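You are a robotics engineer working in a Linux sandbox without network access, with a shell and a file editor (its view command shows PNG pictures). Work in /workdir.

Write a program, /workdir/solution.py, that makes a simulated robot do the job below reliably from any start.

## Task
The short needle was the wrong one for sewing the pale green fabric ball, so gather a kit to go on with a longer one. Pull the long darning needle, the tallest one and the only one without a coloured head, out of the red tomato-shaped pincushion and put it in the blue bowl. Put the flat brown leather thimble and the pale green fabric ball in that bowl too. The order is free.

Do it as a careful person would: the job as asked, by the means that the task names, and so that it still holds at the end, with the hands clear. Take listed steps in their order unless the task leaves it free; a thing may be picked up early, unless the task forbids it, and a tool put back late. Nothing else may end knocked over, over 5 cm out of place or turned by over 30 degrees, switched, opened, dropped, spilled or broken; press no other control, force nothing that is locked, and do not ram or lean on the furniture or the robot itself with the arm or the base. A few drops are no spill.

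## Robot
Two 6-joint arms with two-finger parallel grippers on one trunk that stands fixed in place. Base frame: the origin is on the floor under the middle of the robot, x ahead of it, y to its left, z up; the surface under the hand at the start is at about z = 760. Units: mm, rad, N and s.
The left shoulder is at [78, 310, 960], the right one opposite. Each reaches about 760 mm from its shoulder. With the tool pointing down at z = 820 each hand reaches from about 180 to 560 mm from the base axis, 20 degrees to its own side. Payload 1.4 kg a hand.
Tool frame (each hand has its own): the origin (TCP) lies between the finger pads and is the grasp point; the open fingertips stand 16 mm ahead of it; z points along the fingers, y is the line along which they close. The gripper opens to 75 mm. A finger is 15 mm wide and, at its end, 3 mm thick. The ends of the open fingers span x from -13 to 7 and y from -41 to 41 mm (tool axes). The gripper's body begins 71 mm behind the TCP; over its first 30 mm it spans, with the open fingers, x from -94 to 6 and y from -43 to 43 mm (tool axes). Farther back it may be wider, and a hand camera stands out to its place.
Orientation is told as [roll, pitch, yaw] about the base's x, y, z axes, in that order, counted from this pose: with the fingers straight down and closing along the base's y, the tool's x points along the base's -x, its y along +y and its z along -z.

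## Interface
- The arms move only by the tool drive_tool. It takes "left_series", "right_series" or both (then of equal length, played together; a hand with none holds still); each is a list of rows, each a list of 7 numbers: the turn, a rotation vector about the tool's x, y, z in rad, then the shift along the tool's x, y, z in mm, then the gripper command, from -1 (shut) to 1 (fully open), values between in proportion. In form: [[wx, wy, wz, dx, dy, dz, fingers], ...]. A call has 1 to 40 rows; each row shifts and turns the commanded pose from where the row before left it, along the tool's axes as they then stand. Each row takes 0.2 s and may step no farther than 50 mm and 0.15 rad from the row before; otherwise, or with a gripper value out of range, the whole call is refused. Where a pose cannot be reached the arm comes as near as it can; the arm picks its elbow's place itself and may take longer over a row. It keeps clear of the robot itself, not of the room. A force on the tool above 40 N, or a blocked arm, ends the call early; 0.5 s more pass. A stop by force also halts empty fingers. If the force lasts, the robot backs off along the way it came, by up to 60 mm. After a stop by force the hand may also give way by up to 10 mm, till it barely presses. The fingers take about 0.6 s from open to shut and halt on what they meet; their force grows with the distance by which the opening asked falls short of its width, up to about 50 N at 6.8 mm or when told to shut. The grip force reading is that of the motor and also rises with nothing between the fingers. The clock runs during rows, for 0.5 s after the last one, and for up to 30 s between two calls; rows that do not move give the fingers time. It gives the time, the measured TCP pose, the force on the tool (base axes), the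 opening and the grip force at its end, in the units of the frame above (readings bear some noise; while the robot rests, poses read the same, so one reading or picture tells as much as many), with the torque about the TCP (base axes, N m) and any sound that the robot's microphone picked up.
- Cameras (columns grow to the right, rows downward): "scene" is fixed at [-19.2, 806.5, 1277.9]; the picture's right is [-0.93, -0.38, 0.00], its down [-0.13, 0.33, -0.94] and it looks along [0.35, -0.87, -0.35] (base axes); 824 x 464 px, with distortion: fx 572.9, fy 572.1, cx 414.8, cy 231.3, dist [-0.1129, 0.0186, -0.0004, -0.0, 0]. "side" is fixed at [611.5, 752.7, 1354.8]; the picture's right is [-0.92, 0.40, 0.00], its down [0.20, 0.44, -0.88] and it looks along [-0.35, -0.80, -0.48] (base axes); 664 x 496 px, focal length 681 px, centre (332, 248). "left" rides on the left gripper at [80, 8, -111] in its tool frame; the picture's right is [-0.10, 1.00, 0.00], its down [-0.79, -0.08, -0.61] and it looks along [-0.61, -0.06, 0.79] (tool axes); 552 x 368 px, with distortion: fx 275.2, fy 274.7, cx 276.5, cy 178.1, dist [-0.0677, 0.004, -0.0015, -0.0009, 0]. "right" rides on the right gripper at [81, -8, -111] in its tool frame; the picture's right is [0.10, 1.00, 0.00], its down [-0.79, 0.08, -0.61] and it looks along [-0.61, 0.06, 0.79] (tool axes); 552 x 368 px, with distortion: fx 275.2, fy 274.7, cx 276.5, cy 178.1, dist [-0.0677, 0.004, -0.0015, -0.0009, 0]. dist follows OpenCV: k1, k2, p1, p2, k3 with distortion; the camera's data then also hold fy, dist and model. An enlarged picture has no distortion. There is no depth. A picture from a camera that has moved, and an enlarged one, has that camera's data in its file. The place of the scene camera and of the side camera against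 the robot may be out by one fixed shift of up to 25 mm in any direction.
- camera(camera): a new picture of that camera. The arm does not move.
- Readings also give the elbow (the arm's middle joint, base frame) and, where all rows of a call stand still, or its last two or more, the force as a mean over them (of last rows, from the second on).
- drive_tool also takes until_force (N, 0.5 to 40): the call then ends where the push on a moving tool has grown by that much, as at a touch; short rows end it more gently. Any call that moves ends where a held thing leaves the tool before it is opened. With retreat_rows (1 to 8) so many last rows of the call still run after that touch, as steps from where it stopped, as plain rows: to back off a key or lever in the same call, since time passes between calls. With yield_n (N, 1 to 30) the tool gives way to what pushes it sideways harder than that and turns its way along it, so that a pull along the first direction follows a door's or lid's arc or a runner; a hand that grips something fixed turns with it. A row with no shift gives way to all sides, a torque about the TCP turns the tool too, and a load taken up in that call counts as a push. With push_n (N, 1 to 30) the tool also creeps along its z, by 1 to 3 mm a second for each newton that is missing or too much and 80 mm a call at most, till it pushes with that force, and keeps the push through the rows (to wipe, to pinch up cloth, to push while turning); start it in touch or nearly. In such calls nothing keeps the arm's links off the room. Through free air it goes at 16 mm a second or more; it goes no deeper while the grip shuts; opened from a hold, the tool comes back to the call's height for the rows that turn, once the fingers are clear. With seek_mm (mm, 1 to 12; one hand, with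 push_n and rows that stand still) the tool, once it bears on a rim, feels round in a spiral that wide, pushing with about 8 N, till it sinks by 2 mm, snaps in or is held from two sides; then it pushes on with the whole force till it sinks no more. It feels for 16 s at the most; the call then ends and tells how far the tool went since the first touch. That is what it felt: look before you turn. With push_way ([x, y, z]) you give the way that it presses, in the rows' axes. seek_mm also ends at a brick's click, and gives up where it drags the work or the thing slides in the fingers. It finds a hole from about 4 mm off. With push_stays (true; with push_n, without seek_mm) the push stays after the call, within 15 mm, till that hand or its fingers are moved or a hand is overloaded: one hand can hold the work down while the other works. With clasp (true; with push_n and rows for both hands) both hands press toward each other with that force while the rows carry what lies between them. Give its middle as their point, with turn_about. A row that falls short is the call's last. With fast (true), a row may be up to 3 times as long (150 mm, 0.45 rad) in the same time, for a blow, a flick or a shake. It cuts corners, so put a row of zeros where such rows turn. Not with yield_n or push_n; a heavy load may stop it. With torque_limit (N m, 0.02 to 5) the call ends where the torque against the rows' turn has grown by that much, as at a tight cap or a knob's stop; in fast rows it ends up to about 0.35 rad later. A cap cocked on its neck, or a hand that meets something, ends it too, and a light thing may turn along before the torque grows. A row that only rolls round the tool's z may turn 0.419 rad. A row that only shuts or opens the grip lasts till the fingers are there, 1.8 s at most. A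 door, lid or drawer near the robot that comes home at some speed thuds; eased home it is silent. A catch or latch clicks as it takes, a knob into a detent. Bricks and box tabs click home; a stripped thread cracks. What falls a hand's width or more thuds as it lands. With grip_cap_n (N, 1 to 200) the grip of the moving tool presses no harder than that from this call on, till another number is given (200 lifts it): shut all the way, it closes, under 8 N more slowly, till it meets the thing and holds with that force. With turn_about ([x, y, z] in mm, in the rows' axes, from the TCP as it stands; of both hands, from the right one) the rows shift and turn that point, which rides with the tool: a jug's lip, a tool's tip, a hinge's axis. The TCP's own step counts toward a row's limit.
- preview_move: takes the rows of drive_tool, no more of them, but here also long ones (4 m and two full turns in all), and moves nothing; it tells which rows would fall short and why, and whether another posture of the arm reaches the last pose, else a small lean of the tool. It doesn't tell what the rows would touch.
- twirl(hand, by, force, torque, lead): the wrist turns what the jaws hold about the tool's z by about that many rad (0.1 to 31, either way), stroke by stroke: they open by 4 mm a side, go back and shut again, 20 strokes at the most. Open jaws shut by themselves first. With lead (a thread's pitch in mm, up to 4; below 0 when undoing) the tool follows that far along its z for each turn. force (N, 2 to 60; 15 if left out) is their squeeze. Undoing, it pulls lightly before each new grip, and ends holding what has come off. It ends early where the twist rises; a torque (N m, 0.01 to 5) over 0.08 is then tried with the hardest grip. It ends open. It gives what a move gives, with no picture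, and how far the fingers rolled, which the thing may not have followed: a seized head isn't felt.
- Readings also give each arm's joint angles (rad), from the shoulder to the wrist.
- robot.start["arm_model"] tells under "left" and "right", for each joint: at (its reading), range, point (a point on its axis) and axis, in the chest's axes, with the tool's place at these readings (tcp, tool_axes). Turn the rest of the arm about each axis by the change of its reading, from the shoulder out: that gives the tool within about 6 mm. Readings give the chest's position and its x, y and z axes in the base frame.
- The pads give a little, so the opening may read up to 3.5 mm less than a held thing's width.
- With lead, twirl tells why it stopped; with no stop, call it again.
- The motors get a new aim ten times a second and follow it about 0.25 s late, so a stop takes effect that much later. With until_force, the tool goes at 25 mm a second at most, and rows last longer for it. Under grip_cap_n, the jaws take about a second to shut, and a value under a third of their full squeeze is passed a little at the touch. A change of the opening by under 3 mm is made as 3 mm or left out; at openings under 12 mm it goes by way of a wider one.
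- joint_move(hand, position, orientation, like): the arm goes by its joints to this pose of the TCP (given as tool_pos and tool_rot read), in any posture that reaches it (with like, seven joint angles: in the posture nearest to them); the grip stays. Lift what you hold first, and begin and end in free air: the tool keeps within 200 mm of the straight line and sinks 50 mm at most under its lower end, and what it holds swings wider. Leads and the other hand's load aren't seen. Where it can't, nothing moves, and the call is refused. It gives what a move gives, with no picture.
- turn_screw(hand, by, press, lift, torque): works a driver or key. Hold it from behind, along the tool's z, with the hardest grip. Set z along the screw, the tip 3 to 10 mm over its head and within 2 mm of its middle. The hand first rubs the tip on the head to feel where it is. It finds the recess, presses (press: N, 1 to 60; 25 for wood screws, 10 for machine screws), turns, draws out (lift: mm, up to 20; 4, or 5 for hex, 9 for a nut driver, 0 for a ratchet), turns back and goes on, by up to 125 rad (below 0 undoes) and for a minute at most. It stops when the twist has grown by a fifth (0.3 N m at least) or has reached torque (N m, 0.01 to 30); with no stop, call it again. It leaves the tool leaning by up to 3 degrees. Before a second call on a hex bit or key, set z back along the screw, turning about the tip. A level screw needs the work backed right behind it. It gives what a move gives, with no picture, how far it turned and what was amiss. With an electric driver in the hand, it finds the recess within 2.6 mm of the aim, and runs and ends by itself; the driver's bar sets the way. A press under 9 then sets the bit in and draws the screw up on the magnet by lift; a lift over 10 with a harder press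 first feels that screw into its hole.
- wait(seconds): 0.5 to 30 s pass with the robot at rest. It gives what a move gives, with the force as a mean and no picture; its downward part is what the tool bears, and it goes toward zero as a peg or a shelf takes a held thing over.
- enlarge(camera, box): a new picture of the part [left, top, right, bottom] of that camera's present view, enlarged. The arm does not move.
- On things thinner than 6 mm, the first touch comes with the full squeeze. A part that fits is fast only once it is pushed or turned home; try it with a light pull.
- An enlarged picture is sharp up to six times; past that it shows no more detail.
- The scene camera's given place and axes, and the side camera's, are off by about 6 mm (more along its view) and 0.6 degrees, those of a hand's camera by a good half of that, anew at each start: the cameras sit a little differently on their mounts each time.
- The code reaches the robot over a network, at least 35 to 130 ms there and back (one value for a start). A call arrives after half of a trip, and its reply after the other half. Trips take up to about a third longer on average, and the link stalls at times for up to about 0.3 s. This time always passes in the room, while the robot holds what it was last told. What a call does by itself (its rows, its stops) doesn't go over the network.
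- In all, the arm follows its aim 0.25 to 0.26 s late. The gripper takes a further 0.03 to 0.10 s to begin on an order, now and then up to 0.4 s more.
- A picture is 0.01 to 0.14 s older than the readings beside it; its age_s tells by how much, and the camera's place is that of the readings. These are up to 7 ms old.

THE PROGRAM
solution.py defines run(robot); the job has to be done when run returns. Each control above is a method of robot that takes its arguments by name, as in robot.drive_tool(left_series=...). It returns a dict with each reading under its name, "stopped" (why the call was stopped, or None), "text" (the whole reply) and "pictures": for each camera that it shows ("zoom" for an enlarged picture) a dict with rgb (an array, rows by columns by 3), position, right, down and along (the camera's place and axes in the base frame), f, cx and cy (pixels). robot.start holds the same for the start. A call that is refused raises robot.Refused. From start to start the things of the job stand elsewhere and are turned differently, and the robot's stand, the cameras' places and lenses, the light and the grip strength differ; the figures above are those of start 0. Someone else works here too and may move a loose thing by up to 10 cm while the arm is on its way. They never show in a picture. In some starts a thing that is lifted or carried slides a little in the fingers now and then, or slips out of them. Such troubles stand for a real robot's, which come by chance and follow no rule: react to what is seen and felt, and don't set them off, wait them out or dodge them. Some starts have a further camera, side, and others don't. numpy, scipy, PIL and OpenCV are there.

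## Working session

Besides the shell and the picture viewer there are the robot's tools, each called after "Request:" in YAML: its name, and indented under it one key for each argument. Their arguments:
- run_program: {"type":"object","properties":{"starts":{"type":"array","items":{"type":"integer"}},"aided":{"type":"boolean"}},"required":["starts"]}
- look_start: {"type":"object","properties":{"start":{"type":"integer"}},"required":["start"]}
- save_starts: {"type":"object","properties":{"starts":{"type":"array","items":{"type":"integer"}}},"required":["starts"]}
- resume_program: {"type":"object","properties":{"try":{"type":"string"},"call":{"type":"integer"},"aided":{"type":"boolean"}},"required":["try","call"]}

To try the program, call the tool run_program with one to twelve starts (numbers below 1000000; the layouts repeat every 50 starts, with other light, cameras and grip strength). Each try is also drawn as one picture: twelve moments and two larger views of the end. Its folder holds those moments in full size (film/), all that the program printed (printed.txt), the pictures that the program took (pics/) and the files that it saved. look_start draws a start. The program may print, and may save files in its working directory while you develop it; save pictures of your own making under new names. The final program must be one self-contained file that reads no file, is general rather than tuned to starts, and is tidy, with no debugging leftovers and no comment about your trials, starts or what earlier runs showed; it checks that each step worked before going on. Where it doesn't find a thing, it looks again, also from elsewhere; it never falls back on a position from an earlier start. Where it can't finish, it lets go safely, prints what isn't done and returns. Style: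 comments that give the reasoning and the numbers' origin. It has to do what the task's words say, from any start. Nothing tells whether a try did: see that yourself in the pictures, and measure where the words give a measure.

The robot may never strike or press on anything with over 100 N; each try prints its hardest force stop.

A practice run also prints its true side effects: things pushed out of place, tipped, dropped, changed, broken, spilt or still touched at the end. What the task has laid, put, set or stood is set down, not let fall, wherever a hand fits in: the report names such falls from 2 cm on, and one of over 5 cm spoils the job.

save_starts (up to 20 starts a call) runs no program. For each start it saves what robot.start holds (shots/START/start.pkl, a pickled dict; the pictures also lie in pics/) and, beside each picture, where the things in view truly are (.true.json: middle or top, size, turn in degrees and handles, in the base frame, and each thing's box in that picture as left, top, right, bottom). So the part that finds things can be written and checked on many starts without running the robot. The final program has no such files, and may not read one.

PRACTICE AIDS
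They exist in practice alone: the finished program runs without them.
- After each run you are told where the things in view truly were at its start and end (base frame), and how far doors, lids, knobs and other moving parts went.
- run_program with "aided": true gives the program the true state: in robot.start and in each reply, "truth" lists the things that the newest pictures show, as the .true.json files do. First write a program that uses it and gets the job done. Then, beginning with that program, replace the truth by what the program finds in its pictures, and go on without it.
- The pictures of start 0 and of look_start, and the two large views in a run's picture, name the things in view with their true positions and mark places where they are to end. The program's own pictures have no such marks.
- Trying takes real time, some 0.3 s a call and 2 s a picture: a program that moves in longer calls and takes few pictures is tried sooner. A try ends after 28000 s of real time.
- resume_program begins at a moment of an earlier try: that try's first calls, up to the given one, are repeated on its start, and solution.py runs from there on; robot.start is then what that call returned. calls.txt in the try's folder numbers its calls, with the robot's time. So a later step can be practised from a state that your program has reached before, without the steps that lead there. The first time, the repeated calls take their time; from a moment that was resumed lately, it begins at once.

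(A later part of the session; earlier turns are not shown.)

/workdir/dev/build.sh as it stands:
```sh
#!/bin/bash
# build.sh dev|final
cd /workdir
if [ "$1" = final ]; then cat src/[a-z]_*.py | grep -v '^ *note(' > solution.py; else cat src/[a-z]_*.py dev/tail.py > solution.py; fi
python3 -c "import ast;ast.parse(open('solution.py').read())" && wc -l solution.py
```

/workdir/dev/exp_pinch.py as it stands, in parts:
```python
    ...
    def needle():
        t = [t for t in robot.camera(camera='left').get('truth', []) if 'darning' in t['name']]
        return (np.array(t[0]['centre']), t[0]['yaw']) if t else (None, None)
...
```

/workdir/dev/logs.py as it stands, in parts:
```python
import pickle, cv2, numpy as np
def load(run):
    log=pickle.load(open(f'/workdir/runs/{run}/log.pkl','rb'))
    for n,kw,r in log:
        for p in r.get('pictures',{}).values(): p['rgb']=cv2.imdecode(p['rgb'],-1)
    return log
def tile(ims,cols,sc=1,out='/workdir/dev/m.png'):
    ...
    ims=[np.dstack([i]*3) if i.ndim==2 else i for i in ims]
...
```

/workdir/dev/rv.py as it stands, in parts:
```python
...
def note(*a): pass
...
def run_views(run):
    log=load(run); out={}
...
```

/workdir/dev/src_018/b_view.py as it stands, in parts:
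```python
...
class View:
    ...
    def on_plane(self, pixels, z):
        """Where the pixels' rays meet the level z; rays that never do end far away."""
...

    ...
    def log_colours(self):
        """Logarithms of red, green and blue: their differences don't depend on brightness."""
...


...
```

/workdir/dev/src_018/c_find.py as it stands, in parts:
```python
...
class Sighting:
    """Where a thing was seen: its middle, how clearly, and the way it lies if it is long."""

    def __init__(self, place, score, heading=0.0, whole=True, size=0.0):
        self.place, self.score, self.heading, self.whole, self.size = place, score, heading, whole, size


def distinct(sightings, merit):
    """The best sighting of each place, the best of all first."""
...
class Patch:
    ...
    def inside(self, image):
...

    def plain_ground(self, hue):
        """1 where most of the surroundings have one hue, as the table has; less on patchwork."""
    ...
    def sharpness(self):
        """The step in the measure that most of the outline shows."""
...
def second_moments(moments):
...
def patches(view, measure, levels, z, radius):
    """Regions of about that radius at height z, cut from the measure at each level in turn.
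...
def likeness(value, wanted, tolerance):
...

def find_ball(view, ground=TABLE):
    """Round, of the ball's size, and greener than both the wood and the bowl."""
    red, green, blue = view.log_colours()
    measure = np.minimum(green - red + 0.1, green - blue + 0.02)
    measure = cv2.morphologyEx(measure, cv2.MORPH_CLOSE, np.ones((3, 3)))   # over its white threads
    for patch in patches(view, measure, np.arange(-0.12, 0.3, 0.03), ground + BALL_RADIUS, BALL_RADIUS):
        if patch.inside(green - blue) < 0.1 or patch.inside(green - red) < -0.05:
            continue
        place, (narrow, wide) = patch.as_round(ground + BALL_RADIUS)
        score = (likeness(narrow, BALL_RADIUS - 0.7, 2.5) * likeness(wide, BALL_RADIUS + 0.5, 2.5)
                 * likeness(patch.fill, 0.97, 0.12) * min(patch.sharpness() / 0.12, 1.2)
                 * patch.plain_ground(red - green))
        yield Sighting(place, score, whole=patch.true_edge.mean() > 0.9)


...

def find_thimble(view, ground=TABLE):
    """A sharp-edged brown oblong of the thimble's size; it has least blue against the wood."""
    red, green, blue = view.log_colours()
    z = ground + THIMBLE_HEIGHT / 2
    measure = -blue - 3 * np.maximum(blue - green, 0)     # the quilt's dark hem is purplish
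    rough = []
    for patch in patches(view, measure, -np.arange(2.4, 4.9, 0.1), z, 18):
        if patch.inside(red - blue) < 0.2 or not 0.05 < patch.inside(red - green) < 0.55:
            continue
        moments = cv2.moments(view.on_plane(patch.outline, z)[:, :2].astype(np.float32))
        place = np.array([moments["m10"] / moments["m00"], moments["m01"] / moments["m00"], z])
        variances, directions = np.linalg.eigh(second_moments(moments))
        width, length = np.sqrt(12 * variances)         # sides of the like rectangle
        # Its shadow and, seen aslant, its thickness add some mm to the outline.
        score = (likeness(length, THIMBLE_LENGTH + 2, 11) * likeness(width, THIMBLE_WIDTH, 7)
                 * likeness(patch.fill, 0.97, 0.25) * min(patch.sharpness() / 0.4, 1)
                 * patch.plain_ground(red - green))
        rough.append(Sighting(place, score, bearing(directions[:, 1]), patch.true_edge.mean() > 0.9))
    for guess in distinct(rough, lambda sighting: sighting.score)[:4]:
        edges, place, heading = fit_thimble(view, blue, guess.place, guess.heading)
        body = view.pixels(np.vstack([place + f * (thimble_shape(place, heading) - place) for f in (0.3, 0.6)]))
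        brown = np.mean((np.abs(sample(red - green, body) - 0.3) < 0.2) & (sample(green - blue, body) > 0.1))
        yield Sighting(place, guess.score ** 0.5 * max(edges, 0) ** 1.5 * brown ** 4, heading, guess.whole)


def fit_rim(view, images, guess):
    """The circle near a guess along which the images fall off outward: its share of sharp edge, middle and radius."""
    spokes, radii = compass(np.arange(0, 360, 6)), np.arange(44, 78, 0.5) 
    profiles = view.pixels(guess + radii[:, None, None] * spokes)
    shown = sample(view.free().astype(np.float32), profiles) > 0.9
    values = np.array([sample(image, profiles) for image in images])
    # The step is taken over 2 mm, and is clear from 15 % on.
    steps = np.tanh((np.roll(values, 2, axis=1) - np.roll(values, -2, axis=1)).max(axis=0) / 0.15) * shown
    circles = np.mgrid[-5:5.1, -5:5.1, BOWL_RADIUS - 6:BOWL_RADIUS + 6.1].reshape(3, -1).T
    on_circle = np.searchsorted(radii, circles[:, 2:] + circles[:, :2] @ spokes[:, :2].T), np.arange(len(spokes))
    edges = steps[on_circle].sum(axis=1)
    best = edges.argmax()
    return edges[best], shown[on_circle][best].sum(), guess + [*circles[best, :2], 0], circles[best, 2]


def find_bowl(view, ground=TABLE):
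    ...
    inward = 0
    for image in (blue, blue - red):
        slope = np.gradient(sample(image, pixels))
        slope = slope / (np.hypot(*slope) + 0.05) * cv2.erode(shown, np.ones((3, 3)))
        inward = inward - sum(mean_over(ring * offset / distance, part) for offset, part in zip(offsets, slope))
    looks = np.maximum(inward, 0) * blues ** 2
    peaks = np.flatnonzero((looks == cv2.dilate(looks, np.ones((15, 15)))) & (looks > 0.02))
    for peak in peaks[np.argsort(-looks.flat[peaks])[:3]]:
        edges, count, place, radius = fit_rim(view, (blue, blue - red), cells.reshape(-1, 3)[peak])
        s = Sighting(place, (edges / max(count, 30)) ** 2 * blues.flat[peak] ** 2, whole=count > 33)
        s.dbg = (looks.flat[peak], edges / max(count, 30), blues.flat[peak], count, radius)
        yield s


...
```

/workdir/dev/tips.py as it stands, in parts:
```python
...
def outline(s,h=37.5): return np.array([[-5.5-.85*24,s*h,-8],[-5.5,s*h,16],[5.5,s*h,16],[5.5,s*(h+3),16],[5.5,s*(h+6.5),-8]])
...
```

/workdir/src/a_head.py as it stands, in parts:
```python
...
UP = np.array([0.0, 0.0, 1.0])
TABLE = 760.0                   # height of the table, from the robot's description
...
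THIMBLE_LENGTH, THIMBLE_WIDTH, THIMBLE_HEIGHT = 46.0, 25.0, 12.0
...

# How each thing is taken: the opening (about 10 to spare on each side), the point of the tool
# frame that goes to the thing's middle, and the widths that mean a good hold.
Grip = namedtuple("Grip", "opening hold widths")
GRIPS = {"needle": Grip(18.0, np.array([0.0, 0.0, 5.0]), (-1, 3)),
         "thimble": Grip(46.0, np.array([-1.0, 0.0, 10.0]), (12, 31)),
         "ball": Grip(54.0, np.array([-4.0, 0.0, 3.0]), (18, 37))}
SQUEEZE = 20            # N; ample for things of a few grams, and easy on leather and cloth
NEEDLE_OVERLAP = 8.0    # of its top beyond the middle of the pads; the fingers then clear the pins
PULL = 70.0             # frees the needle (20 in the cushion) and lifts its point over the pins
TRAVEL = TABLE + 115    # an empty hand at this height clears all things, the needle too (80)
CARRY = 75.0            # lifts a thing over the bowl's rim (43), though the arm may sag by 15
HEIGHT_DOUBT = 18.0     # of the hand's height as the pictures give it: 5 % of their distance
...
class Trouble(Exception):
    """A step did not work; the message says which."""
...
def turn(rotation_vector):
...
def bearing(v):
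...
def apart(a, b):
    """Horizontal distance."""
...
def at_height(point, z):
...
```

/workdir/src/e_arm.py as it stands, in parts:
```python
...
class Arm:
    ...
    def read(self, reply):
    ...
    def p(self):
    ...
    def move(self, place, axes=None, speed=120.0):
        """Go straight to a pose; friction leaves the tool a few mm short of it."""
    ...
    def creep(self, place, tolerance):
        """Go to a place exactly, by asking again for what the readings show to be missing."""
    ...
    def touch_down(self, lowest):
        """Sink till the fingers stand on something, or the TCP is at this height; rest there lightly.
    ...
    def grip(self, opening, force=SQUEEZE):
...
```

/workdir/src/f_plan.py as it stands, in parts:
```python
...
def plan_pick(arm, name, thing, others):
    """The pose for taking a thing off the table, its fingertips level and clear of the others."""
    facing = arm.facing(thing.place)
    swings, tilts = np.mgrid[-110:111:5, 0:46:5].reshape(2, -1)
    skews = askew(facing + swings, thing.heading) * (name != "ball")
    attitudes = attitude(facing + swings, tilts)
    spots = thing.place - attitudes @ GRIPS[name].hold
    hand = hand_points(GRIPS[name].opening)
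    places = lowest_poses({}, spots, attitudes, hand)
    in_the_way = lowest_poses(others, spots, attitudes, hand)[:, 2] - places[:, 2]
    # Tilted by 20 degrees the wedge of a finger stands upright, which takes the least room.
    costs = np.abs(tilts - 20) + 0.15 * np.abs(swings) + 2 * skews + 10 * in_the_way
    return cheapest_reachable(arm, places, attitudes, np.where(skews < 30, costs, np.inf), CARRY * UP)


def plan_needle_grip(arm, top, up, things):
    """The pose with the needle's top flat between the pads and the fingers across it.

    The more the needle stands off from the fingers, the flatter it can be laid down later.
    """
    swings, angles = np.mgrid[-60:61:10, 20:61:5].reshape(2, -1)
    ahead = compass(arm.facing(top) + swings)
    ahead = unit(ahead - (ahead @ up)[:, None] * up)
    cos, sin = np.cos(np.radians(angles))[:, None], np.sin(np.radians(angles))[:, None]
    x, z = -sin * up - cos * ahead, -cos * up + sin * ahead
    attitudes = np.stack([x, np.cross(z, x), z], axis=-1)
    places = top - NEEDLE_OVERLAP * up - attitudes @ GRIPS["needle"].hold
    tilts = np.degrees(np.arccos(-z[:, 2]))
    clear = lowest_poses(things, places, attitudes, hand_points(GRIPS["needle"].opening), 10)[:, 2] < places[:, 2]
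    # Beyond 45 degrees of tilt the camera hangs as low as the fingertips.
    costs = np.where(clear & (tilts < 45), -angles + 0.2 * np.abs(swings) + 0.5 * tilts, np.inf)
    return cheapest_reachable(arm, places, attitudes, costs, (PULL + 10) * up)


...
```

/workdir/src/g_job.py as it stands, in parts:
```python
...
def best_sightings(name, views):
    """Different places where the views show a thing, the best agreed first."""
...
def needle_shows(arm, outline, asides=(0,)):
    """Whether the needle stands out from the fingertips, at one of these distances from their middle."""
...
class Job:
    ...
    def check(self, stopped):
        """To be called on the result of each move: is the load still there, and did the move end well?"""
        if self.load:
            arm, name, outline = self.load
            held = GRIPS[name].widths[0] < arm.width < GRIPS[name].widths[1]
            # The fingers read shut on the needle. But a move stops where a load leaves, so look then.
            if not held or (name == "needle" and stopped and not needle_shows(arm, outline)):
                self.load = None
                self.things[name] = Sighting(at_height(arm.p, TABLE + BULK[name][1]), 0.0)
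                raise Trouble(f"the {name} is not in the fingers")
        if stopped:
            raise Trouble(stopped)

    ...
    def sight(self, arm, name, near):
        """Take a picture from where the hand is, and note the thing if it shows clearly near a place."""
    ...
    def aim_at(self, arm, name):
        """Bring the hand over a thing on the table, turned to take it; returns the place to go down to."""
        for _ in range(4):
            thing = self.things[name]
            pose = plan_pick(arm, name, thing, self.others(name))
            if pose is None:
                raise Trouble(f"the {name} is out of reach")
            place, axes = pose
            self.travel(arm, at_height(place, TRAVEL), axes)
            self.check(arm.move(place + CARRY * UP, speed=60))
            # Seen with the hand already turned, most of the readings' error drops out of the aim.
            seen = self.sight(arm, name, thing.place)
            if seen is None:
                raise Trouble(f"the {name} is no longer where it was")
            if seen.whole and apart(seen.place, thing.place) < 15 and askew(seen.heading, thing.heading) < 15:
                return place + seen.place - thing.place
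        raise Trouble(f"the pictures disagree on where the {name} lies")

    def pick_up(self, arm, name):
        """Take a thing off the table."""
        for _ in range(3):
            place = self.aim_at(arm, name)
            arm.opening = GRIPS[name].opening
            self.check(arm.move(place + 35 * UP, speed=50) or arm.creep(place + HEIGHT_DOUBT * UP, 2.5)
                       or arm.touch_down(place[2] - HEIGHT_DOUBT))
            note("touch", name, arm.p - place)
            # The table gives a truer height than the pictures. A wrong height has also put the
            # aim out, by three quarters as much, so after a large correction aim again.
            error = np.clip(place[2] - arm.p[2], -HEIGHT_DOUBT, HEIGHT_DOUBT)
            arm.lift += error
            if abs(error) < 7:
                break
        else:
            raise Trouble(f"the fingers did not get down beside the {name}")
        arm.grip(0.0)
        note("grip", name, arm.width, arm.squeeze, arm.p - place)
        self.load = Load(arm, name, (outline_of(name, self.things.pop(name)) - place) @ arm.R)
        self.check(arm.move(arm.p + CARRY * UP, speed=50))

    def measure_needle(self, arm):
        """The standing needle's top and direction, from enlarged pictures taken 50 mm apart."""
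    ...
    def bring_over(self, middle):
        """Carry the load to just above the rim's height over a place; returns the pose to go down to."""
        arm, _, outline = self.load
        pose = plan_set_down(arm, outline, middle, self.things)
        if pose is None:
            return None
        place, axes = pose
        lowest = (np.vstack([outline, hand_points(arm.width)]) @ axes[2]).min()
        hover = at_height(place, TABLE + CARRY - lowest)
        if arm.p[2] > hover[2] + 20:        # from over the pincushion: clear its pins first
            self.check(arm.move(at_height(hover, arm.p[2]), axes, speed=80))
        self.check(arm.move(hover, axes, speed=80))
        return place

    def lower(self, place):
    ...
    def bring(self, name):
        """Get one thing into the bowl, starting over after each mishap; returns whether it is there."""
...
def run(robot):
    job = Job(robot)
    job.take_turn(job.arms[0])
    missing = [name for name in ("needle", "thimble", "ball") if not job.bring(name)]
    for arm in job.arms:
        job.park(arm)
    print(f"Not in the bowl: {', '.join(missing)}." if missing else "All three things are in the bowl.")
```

```bash
cd /workdir && cp -r src dev/src_026 && python3 - <<'E'
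import re
def sub(path, old, new):
    s=open(path).read(); assert s.count(old)==1,(path,old,s.count(old)); open(path,'w').write(s.replace(old,new))
sub('src/a_head.py','''# How each thing is taken: the opening (about 10 to spare on each side), the point of the tool
# frame that goes to the thing's middle, and the widths that mean a good hold.
Grip = namedtuple("Grip", "opening hold widths")
GRIPS = {"needle": Grip(18.0, np.array([0.0, 0.0, 5.0]), (-1, 3)),
         "thimble": Grip(46.0, np.array([-1.0, 0.0, 10.0]), (12, 31)),
         "ball": Grip(54.0, np.array([-4.0, 0.0, 3.0]), (18, 37))}
SQUEEZE = 20            # N; ample for things of a few grams, and easy on leather and cloth
''','''# How each thing is taken: the opening (about 10 to spare on each side), the point of the tool
# frame that goes to the thing's middle, and the best tilt. Plumb, the whole end of a finger
# stands beside the low thimble; tilted by 20 degrees, the wedge is upright and takes least room.
Grip = namedtuple("Grip", "opening hold tilt")
GRIPS = {"thimble": Grip(46.0, np.array([-1.0, 0.0, 10.0]), 0),
         "ball": Grip(54.0, np.array([-4.0, 0.0, 3.0]), 20)}
SQUEEZE = 20            # N; ample for things of a few grams, and easy on leather and cloth
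FULL_SQUEEZE = 200      # lifts the cap, for the needle: a looser grip lets it swivel
EMPTY = 4.0             # fingers closer than this hold neither ball nor thimble (8 even on its edge)
NEEDLE_OPENING, NEEDLE_HOLD = 18.0, np.array([0.0, 0.0, 5.0])
''')
s=open('src/f_plan.py').read()
s=s.replace('GRIPS["needle"].hold','NEEDLE_HOLD').replace('GRIPS["needle"].opening','NEEDLE_OPENING')
s=s.replace('''    # Tilted by 20 degrees the wedge of a finger stands upright, which takes the least room.
    costs = np.abs(tilts - 20) +''','''    costs = np.abs(tilts - GRIPS[name].tilt) +''')
open('src/f_plan.py','w').write(s)
s=open('src/g_job.py').read()
s=s.replace('GRIPS["needle"].opening','NEEDLE_OPENING')
open('src/g_job.py','w').write(s)
sub('src/g_job.py','''            held = GRIPS[name].widths[0] < arm.width < GRIPS[name].widths[1]
            # The fingers read shut on the needle. But a move stops where a load leaves, so look then.
            if not held or (name == "needle" and stopped and not needle_shows(arm, outline)):
''','''            # The fingers read shut on the needle. But a move stops where a load leaves, so look then.
            held = (not stopped or needle_shows(arm, outline)) if name == "needle" else arm.width > EMPTY
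            if not held:
''')
sub('src/g_job.py','''        """Bring the hand over a thing on the table, turned to take it; returns the place to go down to."""''',
'''        """Bring the hand over a thing on the table, turned to take it; returns the pose to go down to."""''')
sub('src/g_job.py','''                return place + seen.place - thing.place
        raise Trouble(f"the pictures disagree on where the {name} lies")

    def pick_up(self, arm, name):
        """Take a thing off the table."""
        for _ in range(3):
            place = self.aim_at(arm, name)
            arm.opening = GRIPS[name].opening
            self.check(arm.move(place + 35 * UP, speed=50) or arm.creep(place + HEIGHT_DOUBT * UP, 2.5)
                       or arm.touch_down(place[2] - HEIGHT_DOUBT))
''','''                return place + seen.place - thing.place, axes
        raise Trouble(f"the pictures disagree on where the {name} lies")

    def centre_on(self, arm, name, place, axes):
        """Sink to just above the thing and correct the sideways aim; returns the place to go down to.

        If the thing seems to wander sideways as the hand sinks, the hand has a roll that its
        readings don't show. Left alone, that would put one finger on the thing.
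        """
        far, high = self.things[name], arm.p[2]
        arm.opening = GRIPS[name].opening
        self.check(arm.move(place + 28 * UP, speed=50))
        near = self.sight(arm, name, far.place)
        if near is None:        # the fingers may hide it
            return place
        if apart(near.place, far.place) > 20:
            raise Trouble(f"the {name} is no longer where it was")
        across = axes[:, 1]
        wander = (near.place - far.place) @ across
        roll = np.clip(wander / (arm.p[2] - high), -0.14, 0.14)
        arm.skew = turn(roll * np.cross(UP, across)) @ arm.skew
        aside = (wander - roll * (arm.p[2] - near.place[2])) * across
        note("centre", name, "wander", wander, "roll", np.degrees(roll), "aside", aside @ across, "along", (near.place - far.place) @ axes[:, 0], high - arm.p[2])
        self.things[name] = Sighting(far.place + aside, far.score, far.heading)
        self.check(arm.move(place + aside + 28 * UP, axes, speed=30))
        return place + aside

    def pick_up(self, arm, name):
        """Take a thing off the table."""
        for _ in range(3):
            place = self.centre_on(arm, name, *self.aim_at(arm, name))
            self.check(arm.creep(place + HEIGHT_DOUBT * UP, 2.0) or arm.touch_down(place[2] - HEIGHT_DOUBT))
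''')
sub('src/g_job.py','''        note("grip", name, arm.width, arm.squeeze, arm.p - place)
''','''        note("grip", name, arm.width, arm.squeeze, arm.p - place)
        if not EMPTY < arm.width < GRIPS[name].opening - 10:
            arm.grip(GRIPS[name].opening)
            raise Trouble(f"the fingers did not close on the {name}")
''')
sub('src/g_job.py','''        arm.grip(0.0)
        note("squeeze", arm.squeeze)''','''        arm.grip(0.0, FULL_SQUEEZE)
        note("squeeze", arm.squeeze)''')
sub('src/g_job.py','''        if arm.p[2] > hover[2] + 20:        # from over the pincushion: clear its pins first
            self.check(arm.move(at_height(hover, arm.p[2]), axes, speed=80))
''','''        if arm.p[2] > hover[2] + 20:        # from over the pincushion: clear its pins first
            self.check(arm.move(at_height(hover, arm.p[2]), axes, speed=80))
        elif arm.p[2] < hover[2] - 20:      # from down among the things: rise first
            self.check(arm.move(at_height(arm.p, hover[2]), speed=50))
''')
sub('src/g_job.py','''    missing = [name for name in ("needle", "thimble", "ball") if not job.bring(name)]
''','''    # The needle goes first, to lie flat on the bowl's floor. One thing may be in
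    # the way of another, so whatever is still missing gets a second round.
    missing = ["needle", "thimble", "ball"]
    for _ in range(2):
        missing = [name for name in missing if not job.bring(name)]
''')
E
cat dev/rv.py; cat dev/t3.py; cat dev/pics.py; cat dev/ov.py
```

```text
import sys,glob,time; sys.path.insert(0,'/workdir/dev')
from logs import *
for f in sorted(glob.glob('/workdir/src/[a-z]_*.py')): exec(compile(open(f).read(),f,'exec'))
def note(*a): pass
np.set_printoptions(suppress=True,precision=1,linewidth=200)
def run_views(run):
    log=load(run); out={}
    for i,d in pickle.load(open(f'/workdir/runs/{run}/views.pkl','rb')):
        v=View.__new__(View); v.__dict__.update(d); v.rgb=np.ascontiguousarray(list(log[i][2]['pictures'].values())[0]['rgb'])
        v.truth={t['name']:t for t in log[i][2].get('truth',[])}; v.zoom=log[i][0]=='enlarge'; v.side=log[i][1]['camera']; out[i]=v
    return log,out
from rv import *
# t3.py name runs-glob : true/false scores
name=sys.argv[1]; key={'thimble':'leather thimble','ball':'fabric ball','bowl':'scrap bowl','pincushion':'pincushion'}[name]
T=[];F=[];ims=[]
def crop(v,p,txt):
    u,w=v.pixels(p).astype(int); h=int(min(130,(90 if name=='bowl' else 45)*v.scale(p))); im=cv2.copyMakeBorder(v.rgb,200,200,200,200,0)[w+200-h:w+200+h,u+200-h:u+200+h]
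    if im.size==0: return np.zeros((160,160,3),np.uint8)
    im=cv2.resize(im,(160,160)); cv2.putText(im,txt,(2,12),0,0.42,(255,255,0),1); return im
for run in sorted(sum((glob.glob('runs/'+g) for g in sys.argv[2:]),[])):
    log,V=run_views(run[5:]); n={}; last={}
    for i,v in V.items():
        last.update(v.truth); n[v.side]=n.get(v.side,0)+1
        if v.zoom or n[v.side]<=3 or key not in last: continue
        t=last[key]; P=np.array(t['centre'],float)
        if name!='bowl' and P[2]>{'ball':778,'thimble':769,'pincushion':790}[name]: continue
        if name=='bowl': P[2]=803
        S=distinct(list(FINDERS[name](v)),lambda s:s.score); tag=run.split('start')[1]+':'+str(i)
        px=v.pixels(P+np.array([[0,0,0],[20,0,0],[-20,0,0],[0,20,0],[0,-20,0]])); vis=(sample(v.free().astype(float),px)>0.9).all() and np.linalg.norm(P-v.eye)<330
        good=[s for s in S if apart(s.place,P)<28]
        if vis and key in v.truth: T.append((good[0].score if good else 0,tag,getattr(good[0],'dbg',()) if good else (),apart(good[0].place,P) if good else 0,(good[0].heading-t['yaw']+90)%180-90 if good else 0,crop(v,P,tag+' %.2f'%(good[0].score if good else 0))))
        F+=[(s.score,tag,getattr(s,'dbg',()),crop(v,s.place,tag+' F%.2f'%s.score)) for s in S if s not in good]
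T.sort(key=lambda a:a[0]);F.sort(key=lambda a:-a[0])
print('true',len(T),np.percentile([t[0] for t in T],[0,5,10,25,50,90]).round(2).tolist(),'err',np.percentile([t[3] for t in T],[50,90]),'head',np.percentile([abs(t[4]) for t in T],[50,90,100]))
for t in T[:8]: print(' T %.2f'%t[0],t[1],np.round(t[2],2).tolist(),end=';')
print('\nfalse',len(F))
for t in F[:8]: print(' F %.2f'%t[0],t[1],np.round(t[2],2).tolist(),end=';')
print()
tile([t[-1] for t in T[:16]]+[t[-1] for t in F[:16]],8)
import sys; sys.path.insert(0,'dev')
from logs import *
# pics.py cols scale run:i,j,k run:all ...
ims=[]
for a in sys.argv[3:]:
    run,w=a.split(':'); log=load(run)
    want=None if w=='all' else range(*map(int,w.split('-'))) if '-' in w else [int(x) for x in w.split(',')]
    for i,(n,k,r) in enumerate(log):
        if i and r['pictures'] and (want is None or i in want):
            im=np.ascontiguousarray(list(r['pictures'].values())[0]['rgb']); cv2.putText(im,run.split('start')[1]+':'+str(i),(5,360),0,0.9,(255,255,0),2); ims.append(im)
tile(ims,int(sys.argv[1]),float(sys.argv[2]))
from rv import *
ims=[]
for a in sys.argv[1:]:
    run,w=a.split(':'); log,V=run_views(run)
    for i in map(int,w.split(',')):
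        v=V[i]; im=(255*(v.rgb/255)**0.7).astype(np.uint8); im=cv2.resize(im,None,fx=1.5,fy=1.5)
        for s in best_sightings('thimble',[v])[:3]:
            o=cv2.convexHull((1.5*v.pixels(thimble_shape(s.place,s.heading))).astype(np.int32)); cv2.polylines(im,[o],True,(0,255,0),1); cv2.putText(im,'%.2f'%s.score,tuple(o[0,0].tolist()),0,0.5,(0,255,0))
        for sd in (-1,1):
            for p in 1.5*v.pixels(v.tcp+finger_points(v.opening,sd,(0,24))@v.tool.T): cv2.circle(im,tuple(p.astype(int).tolist()),1,(255,0,0),-1)
        cv2.putText(im,a.split('start')[1].split(':')[0]+':'+str(i),(5,540),0,0.9,(255,255,0),2); ims.append(im)
while len(ims)%2: ims.append(ims[0]*0)
cv2.imwrite('dev/m.png',np.vstack([np.hstack(ims[i:i+2]) for i in range(0,len(ims),2)])[...,::-1])
```

```bash
cd /workdir && dev/build.sh dev && python3 dev/pics.py 2 1 024_start16:402,410
```

```text
1366 solution.py
```

View /workdir/dev/m.png

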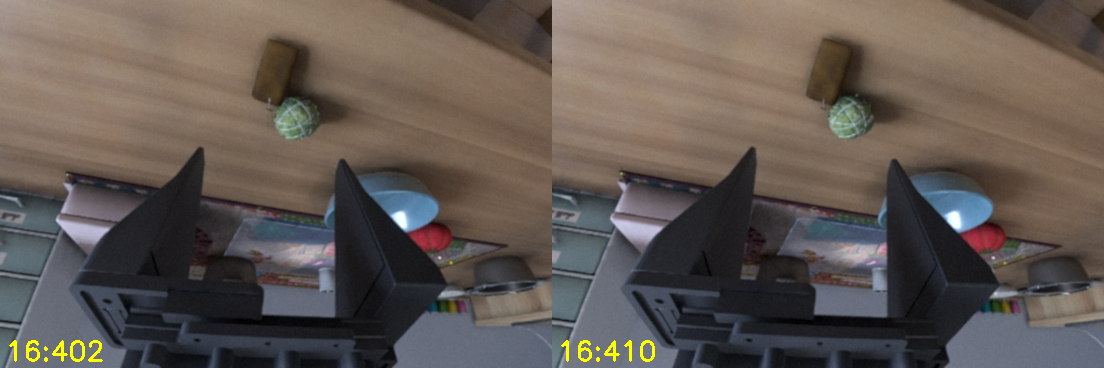

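```bash
cd /workdir && cat > dev/t_touch.py <<'E'
from rv import *
log,V=run_views('024_start16')
for i in (402,410):
    v=V[i]
    print(i,[(s.place,round(s.score,2),round(s.heading)) for s in best_sightings('thimble',[v])[:2]],[(s.place,round(s.score,2)) for s in best_sightings('ball',[v])[:2]])
r,g,b=v.log_colours()
for p in ((278,65),(298,118),(320,110),(290,98),(240,70)): print(p,[round(float(x[p[1],p[0]]),2) for x in (b,r-g,g-b)])
E
python3 dev/t_touch.py; python3 dev/t3.py thimble '021*' '018*' '017*'
sed -i 's|    measure = -blue - 3 \* np.maximum(blue - green, 0)     # the quilt.s dark hem is purplish|    # Also dark, but not brown, are the quilt'"'"'s purplish hem and the ball'"'"'s shady side.\n    measure = -blue - 3 * np.maximum(blue - green, 0) - 8 * np.maximum(green - red + 0.1, 0)|' src/c_find.py; python3 dev/t_touch.py; python3 dev/t3.py thimble '021*' '018*' '017*'
```

```text
402 [(array([ 322.4, -150.4,  766. ]), np.float64(0.11), 23)] [(array([ 353.3, -134.8,  775.5]), np.float64(0.65))]
410 [(array([ 325.2, -159.7,  766. ]), np.float64(0.29), -170)] [(array([ 353.7, -135.1,  775.5]), np.float64(0.76))]
(278, 65) [3.77, 0.23, 0.37]
(298, 118) [4.92, -0.14, 0.12]
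(320, 110) [3.43, 0.09, 0.3]
(290, 98) [4.09, -0.11, 0.05]
(240, 70) [4.73, 0.14, 0.17]
402 [] [(array([ 353.3, -134.8,  775.5]), np.float64(0.65))]
410 [(array([ 325.4, -159.8,  766. ]), np.float64(0.29), -171)] [(array([ 353.7, -135.1,  775.5]), np.float64(0.76))]
(278, 65) [3.77, 0.23, 0.37]
(298, 118) [4.92, -0.14, 0.12]
(320, 110) [3.43, 0.09, 0.3]
(290, 98) [4.09, -0.11, 0.05]
(240, 70) [4.73, 0.14, 0.17]Traceback (most recent call last):
  File "/workdir/dev/t3.py", line 10, in <module>
    log,V=run_views(run[5:]); n={}; last={}
          ~~~~~~~~~^^^^^^^^^
  File "/workdir/dev/rv.py", line 7, in run_views
    log=load(run); out={}
  File "/workdir/dev/logs.py", line 3, in load
    log=pickle.load(open(f'/workdir/runs/{run}/log.pkl','rb'))
                    ~~~~^^^^^^^^^^^^^^^^^^^^^^^^^^^^^^^^^^^^^
FileNotFoundError: [Errno 2] No such file or directory: '/workdir/runs/017_start10/log.pkl'
Traceback (most recent call last):
  File "/workdir/dev/t3.py", line 10, in <module>
    log,V=run_views(run[5:]); n={}; last={}
          ~~~~~~~~~^^^^^^^^^
  File "/workdir/dev/rv.py", line 7, in run_views
    log=load(run); out={}
  File "/workdir/dev/logs.py", line 3, in load
    log=pickle.load(open(f'/workdir/runs/{run}/log.pkl','rb'))
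                    ~~~~^^^^^^^^^^^^^^^^^^^^^^^^^^^^^^^^^^^^^
FileNotFoundError: [Errno 2] No such file or directory: '/workdir/runs/017_start10/log.pkl'
```

```bash
cd /workdir && ls runs/*/log.pkl | cut -d/ -f2 | tr '\n' ' '; cat >> dev/t_touch.py <<'E'
v=V[402]; red,green,blue=v.log_colours()
ims=[]
for m in (-blue, -blue-8*np.maximum(green-red+0.1,0), -blue+3*(red-green), -blue+2*(red-blue), red-blue, red-green):
    c=m[20:160,220:360]; c=(c-c.min())/(c.max()-c.min()); ims.append(cv2.resize((255*c).astype(np.uint8),None,fx=2,fy=2))
cv2.imwrite('dev/m.png',np.vstack([np.hstack(ims[:3]),np.hstack(ims[3:])]))
E
python3 dev/t_touch.py >/dev/null
```

```text
004_start0 004_start1 004_start3 006_start1 006_start12 006_start18 006_start21 006_start24 006_start4 006_start5 006_start9 007_start0 008_start1 008_start12 008_start2 008_start3 008_start4 008_start5 008_start6 008_start8 010_start12 010_start2 010_start4 010_start5 011_start12 011_start2 011_start4 011_start5 011_start7 011_start8 012_start10 012_start11 012_start13 012_start9 018_start14 018_start15 018_start16 018_start17 018_start18 018_start19 018_start20 018_start21 018_start22 018_start23 018_start24 018_start25 021_start12 021_start16 021_start20 021_start21 021_start25 021_start9 024_start16 024_start21 025_start16 026_start16 026_start25 
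```

View /workdir/dev/m.png

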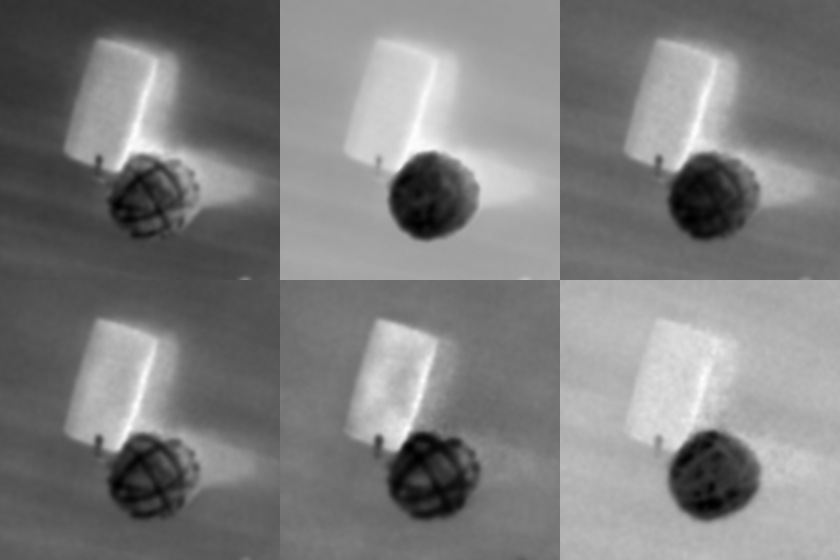

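```bash
cd /workdir && cp dev/src_026/c_find.py src/c_find.py && python3 dev/t3.py thimble '021*' '018*' '012*' && python3 - <<'E'
def sub(path, old, new):
    s=open(path).read(); assert s.count(old)==1,(path,old,s.count(old)); open(path,'w').write(s.replace(old,new))
s=open('src/c_find.py').read()
a=s.index('def find_thimble'); b=s.index('    for guess in distinct(rough')
s=s[:a]+'''def brown_oblongs(view, measure, levels, step):
    """Patches of the thimble's colour and size; `step` is a sharp edge's in this measure."""
    red, green, blue = view.log_colours()
    z = TABLE + THIMBLE_HEIGHT / 2
    for patch in patches(view, measure, levels, z, 18):
        if patch.inside(red - blue) < 0.2 or not 0.05 < patch.inside(red - green) < 0.55:
            continue
        moments = cv2.moments(view.on_plane(patch.outline, z)[:, :2].astype(np.float32))
        place = np.array([moments["m10"] / moments["m00"], moments["m01"] / moments["m00"], z])
        variances, directions = np.linalg.eigh(second_moments(moments))
        width, length = np.sqrt(12 * variances)         # sides of the like rectangle
        # Its shadow and, seen aslant, its thickness add some mm to the outline.
        score = (likeness(length, THIMBLE_LENGTH + 2, 11) * likeness(width, THIMBLE_WIDTH, 7)
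                 * likeness(patch.fill, 0.97, 0.25) * min(patch.sharpness() / step, 1)
                 * patch.plain_ground(red - green))
        yield Sighting(place, score, bearing(directions[:, 1]), patch.true_edge.mean() > 0.9)


def find_thimble(view):
    """A sharp-edged brown oblong of the thimble's size.

    Against the wood it stands out most by its lack of blue (the quilt's dark hem is
    purplish); where a shadow joins it, by its fuller colour.
    """
    red, green, blue = view.log_colours()
    rough = [*brown_oblongs(view, -blue - 3 * np.maximum(blue - green, 0), -np.arange(2.4, 4.9, 0.1), 0.4),
             *brown_oblongs(view, red - blue, np.arange(0.25, 1.0, 0.05), 0.25)]
'''+s[b:]
s=s.replace(', ground=TABLE','').replace('ground + ','TABLE + ')
s=s.replace('''        s = Sighting(place, (edges / max(count, 30)) ** 2 * blues.flat[peak] ** 2, whole=count > 33)
        s.dbg = (looks.flat[peak], edges / max(count, 30), blues.flat[peak], count, radius)
        yield s
''','''        yield Sighting(place, (edges / max(count, 30)) ** 2 * blues.flat[peak] ** 2, whole=count > 33)
''').replace('''edges, count, place, radius = fit_rim''','''edges, count, place = fit_rim''').replace('''guess + [*circles[best, :2], 0], circles[best, 2]''','''guess + [*circles[best, :2], 0]''')
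s=s.replace(', whole=True, size=0.0):',', whole=True):').replace('''self.place, self.score, self.heading, self.whole, self.size = place, score, heading, whole, size''','''self.place, self.score, self.heading, self.whole = place, score, heading, whole''')
open('src/c_find.py','w').write(s)
E
python3 dev/t_touch.py | head -2; python3 dev/t3.py thimble '021*' '018*' '012*'
```

```text
true 89 [0.42, 0.5, 0.61, 0.72, 0.81, 0.95] err [ 8.2 20.8] head [ 1.3  3.8 37.6]
 T 0.42 10:150 []; T 0.47 20:202 []; T 0.48 20:151 []; T 0.48 20:190 []; T 0.50 20:139 []; T 0.50 20:178 []; T 0.51 20:163 []; T 0.55 20:106 [];
false 72
 F 0.57 11:180 []; F 0.39 22:47 []; F 0.35 22:14 []; F 0.30 21:50 []; F 0.29 11:107 []; F 0.28 21:47 []; F 0.26 11:173 []; F 0.24 11:176 [];
402 [(array([ 326.3, -160.6,  766. ]), np.float64(0.63), -179)] [(array([ 353.3, -134.8,  775.5]), np.float64(0.65))]
410 [(array([ 326.1, -160.9,  766. ]), np.float64(0.63), -173)] [(array([ 353.7, -135.1,  775.5]), np.float64(0.76))]
true 89 [0.47, 0.51, 0.61, 0.73, 0.81, 0.95] err [ 8.1 20.5] head [ 1.4  3.8 37.6]
 T 0.47 20:202 []; T 0.48 20:151 []; T 0.48 20:190 []; T 0.50 20:139 []; T 0.50 20:178 []; T 0.51 20:163 []; T 0.54 20:106 []; T 0.58 22:67 [];
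false 98
 F 0.57 11:180 []; F 0.39 22:47 []; F 0.38 22:63 []; F 0.35 22:14 []; F 0.30 21:50 []; F 0.29 11:107 []; F 0.28 21:47 []; F 0.26 11:173 [];
```

View /workdir/dev/m.png

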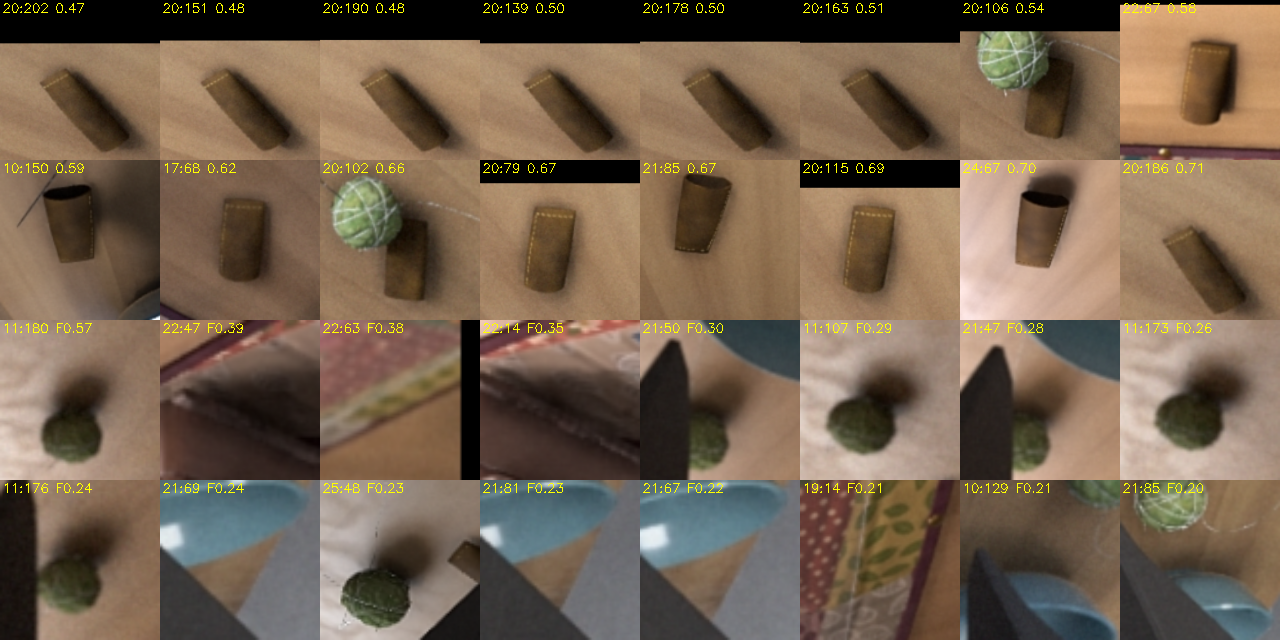

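```bash
cd /workdir && dev/build.sh dev
```

```text
1373 solution.py
```

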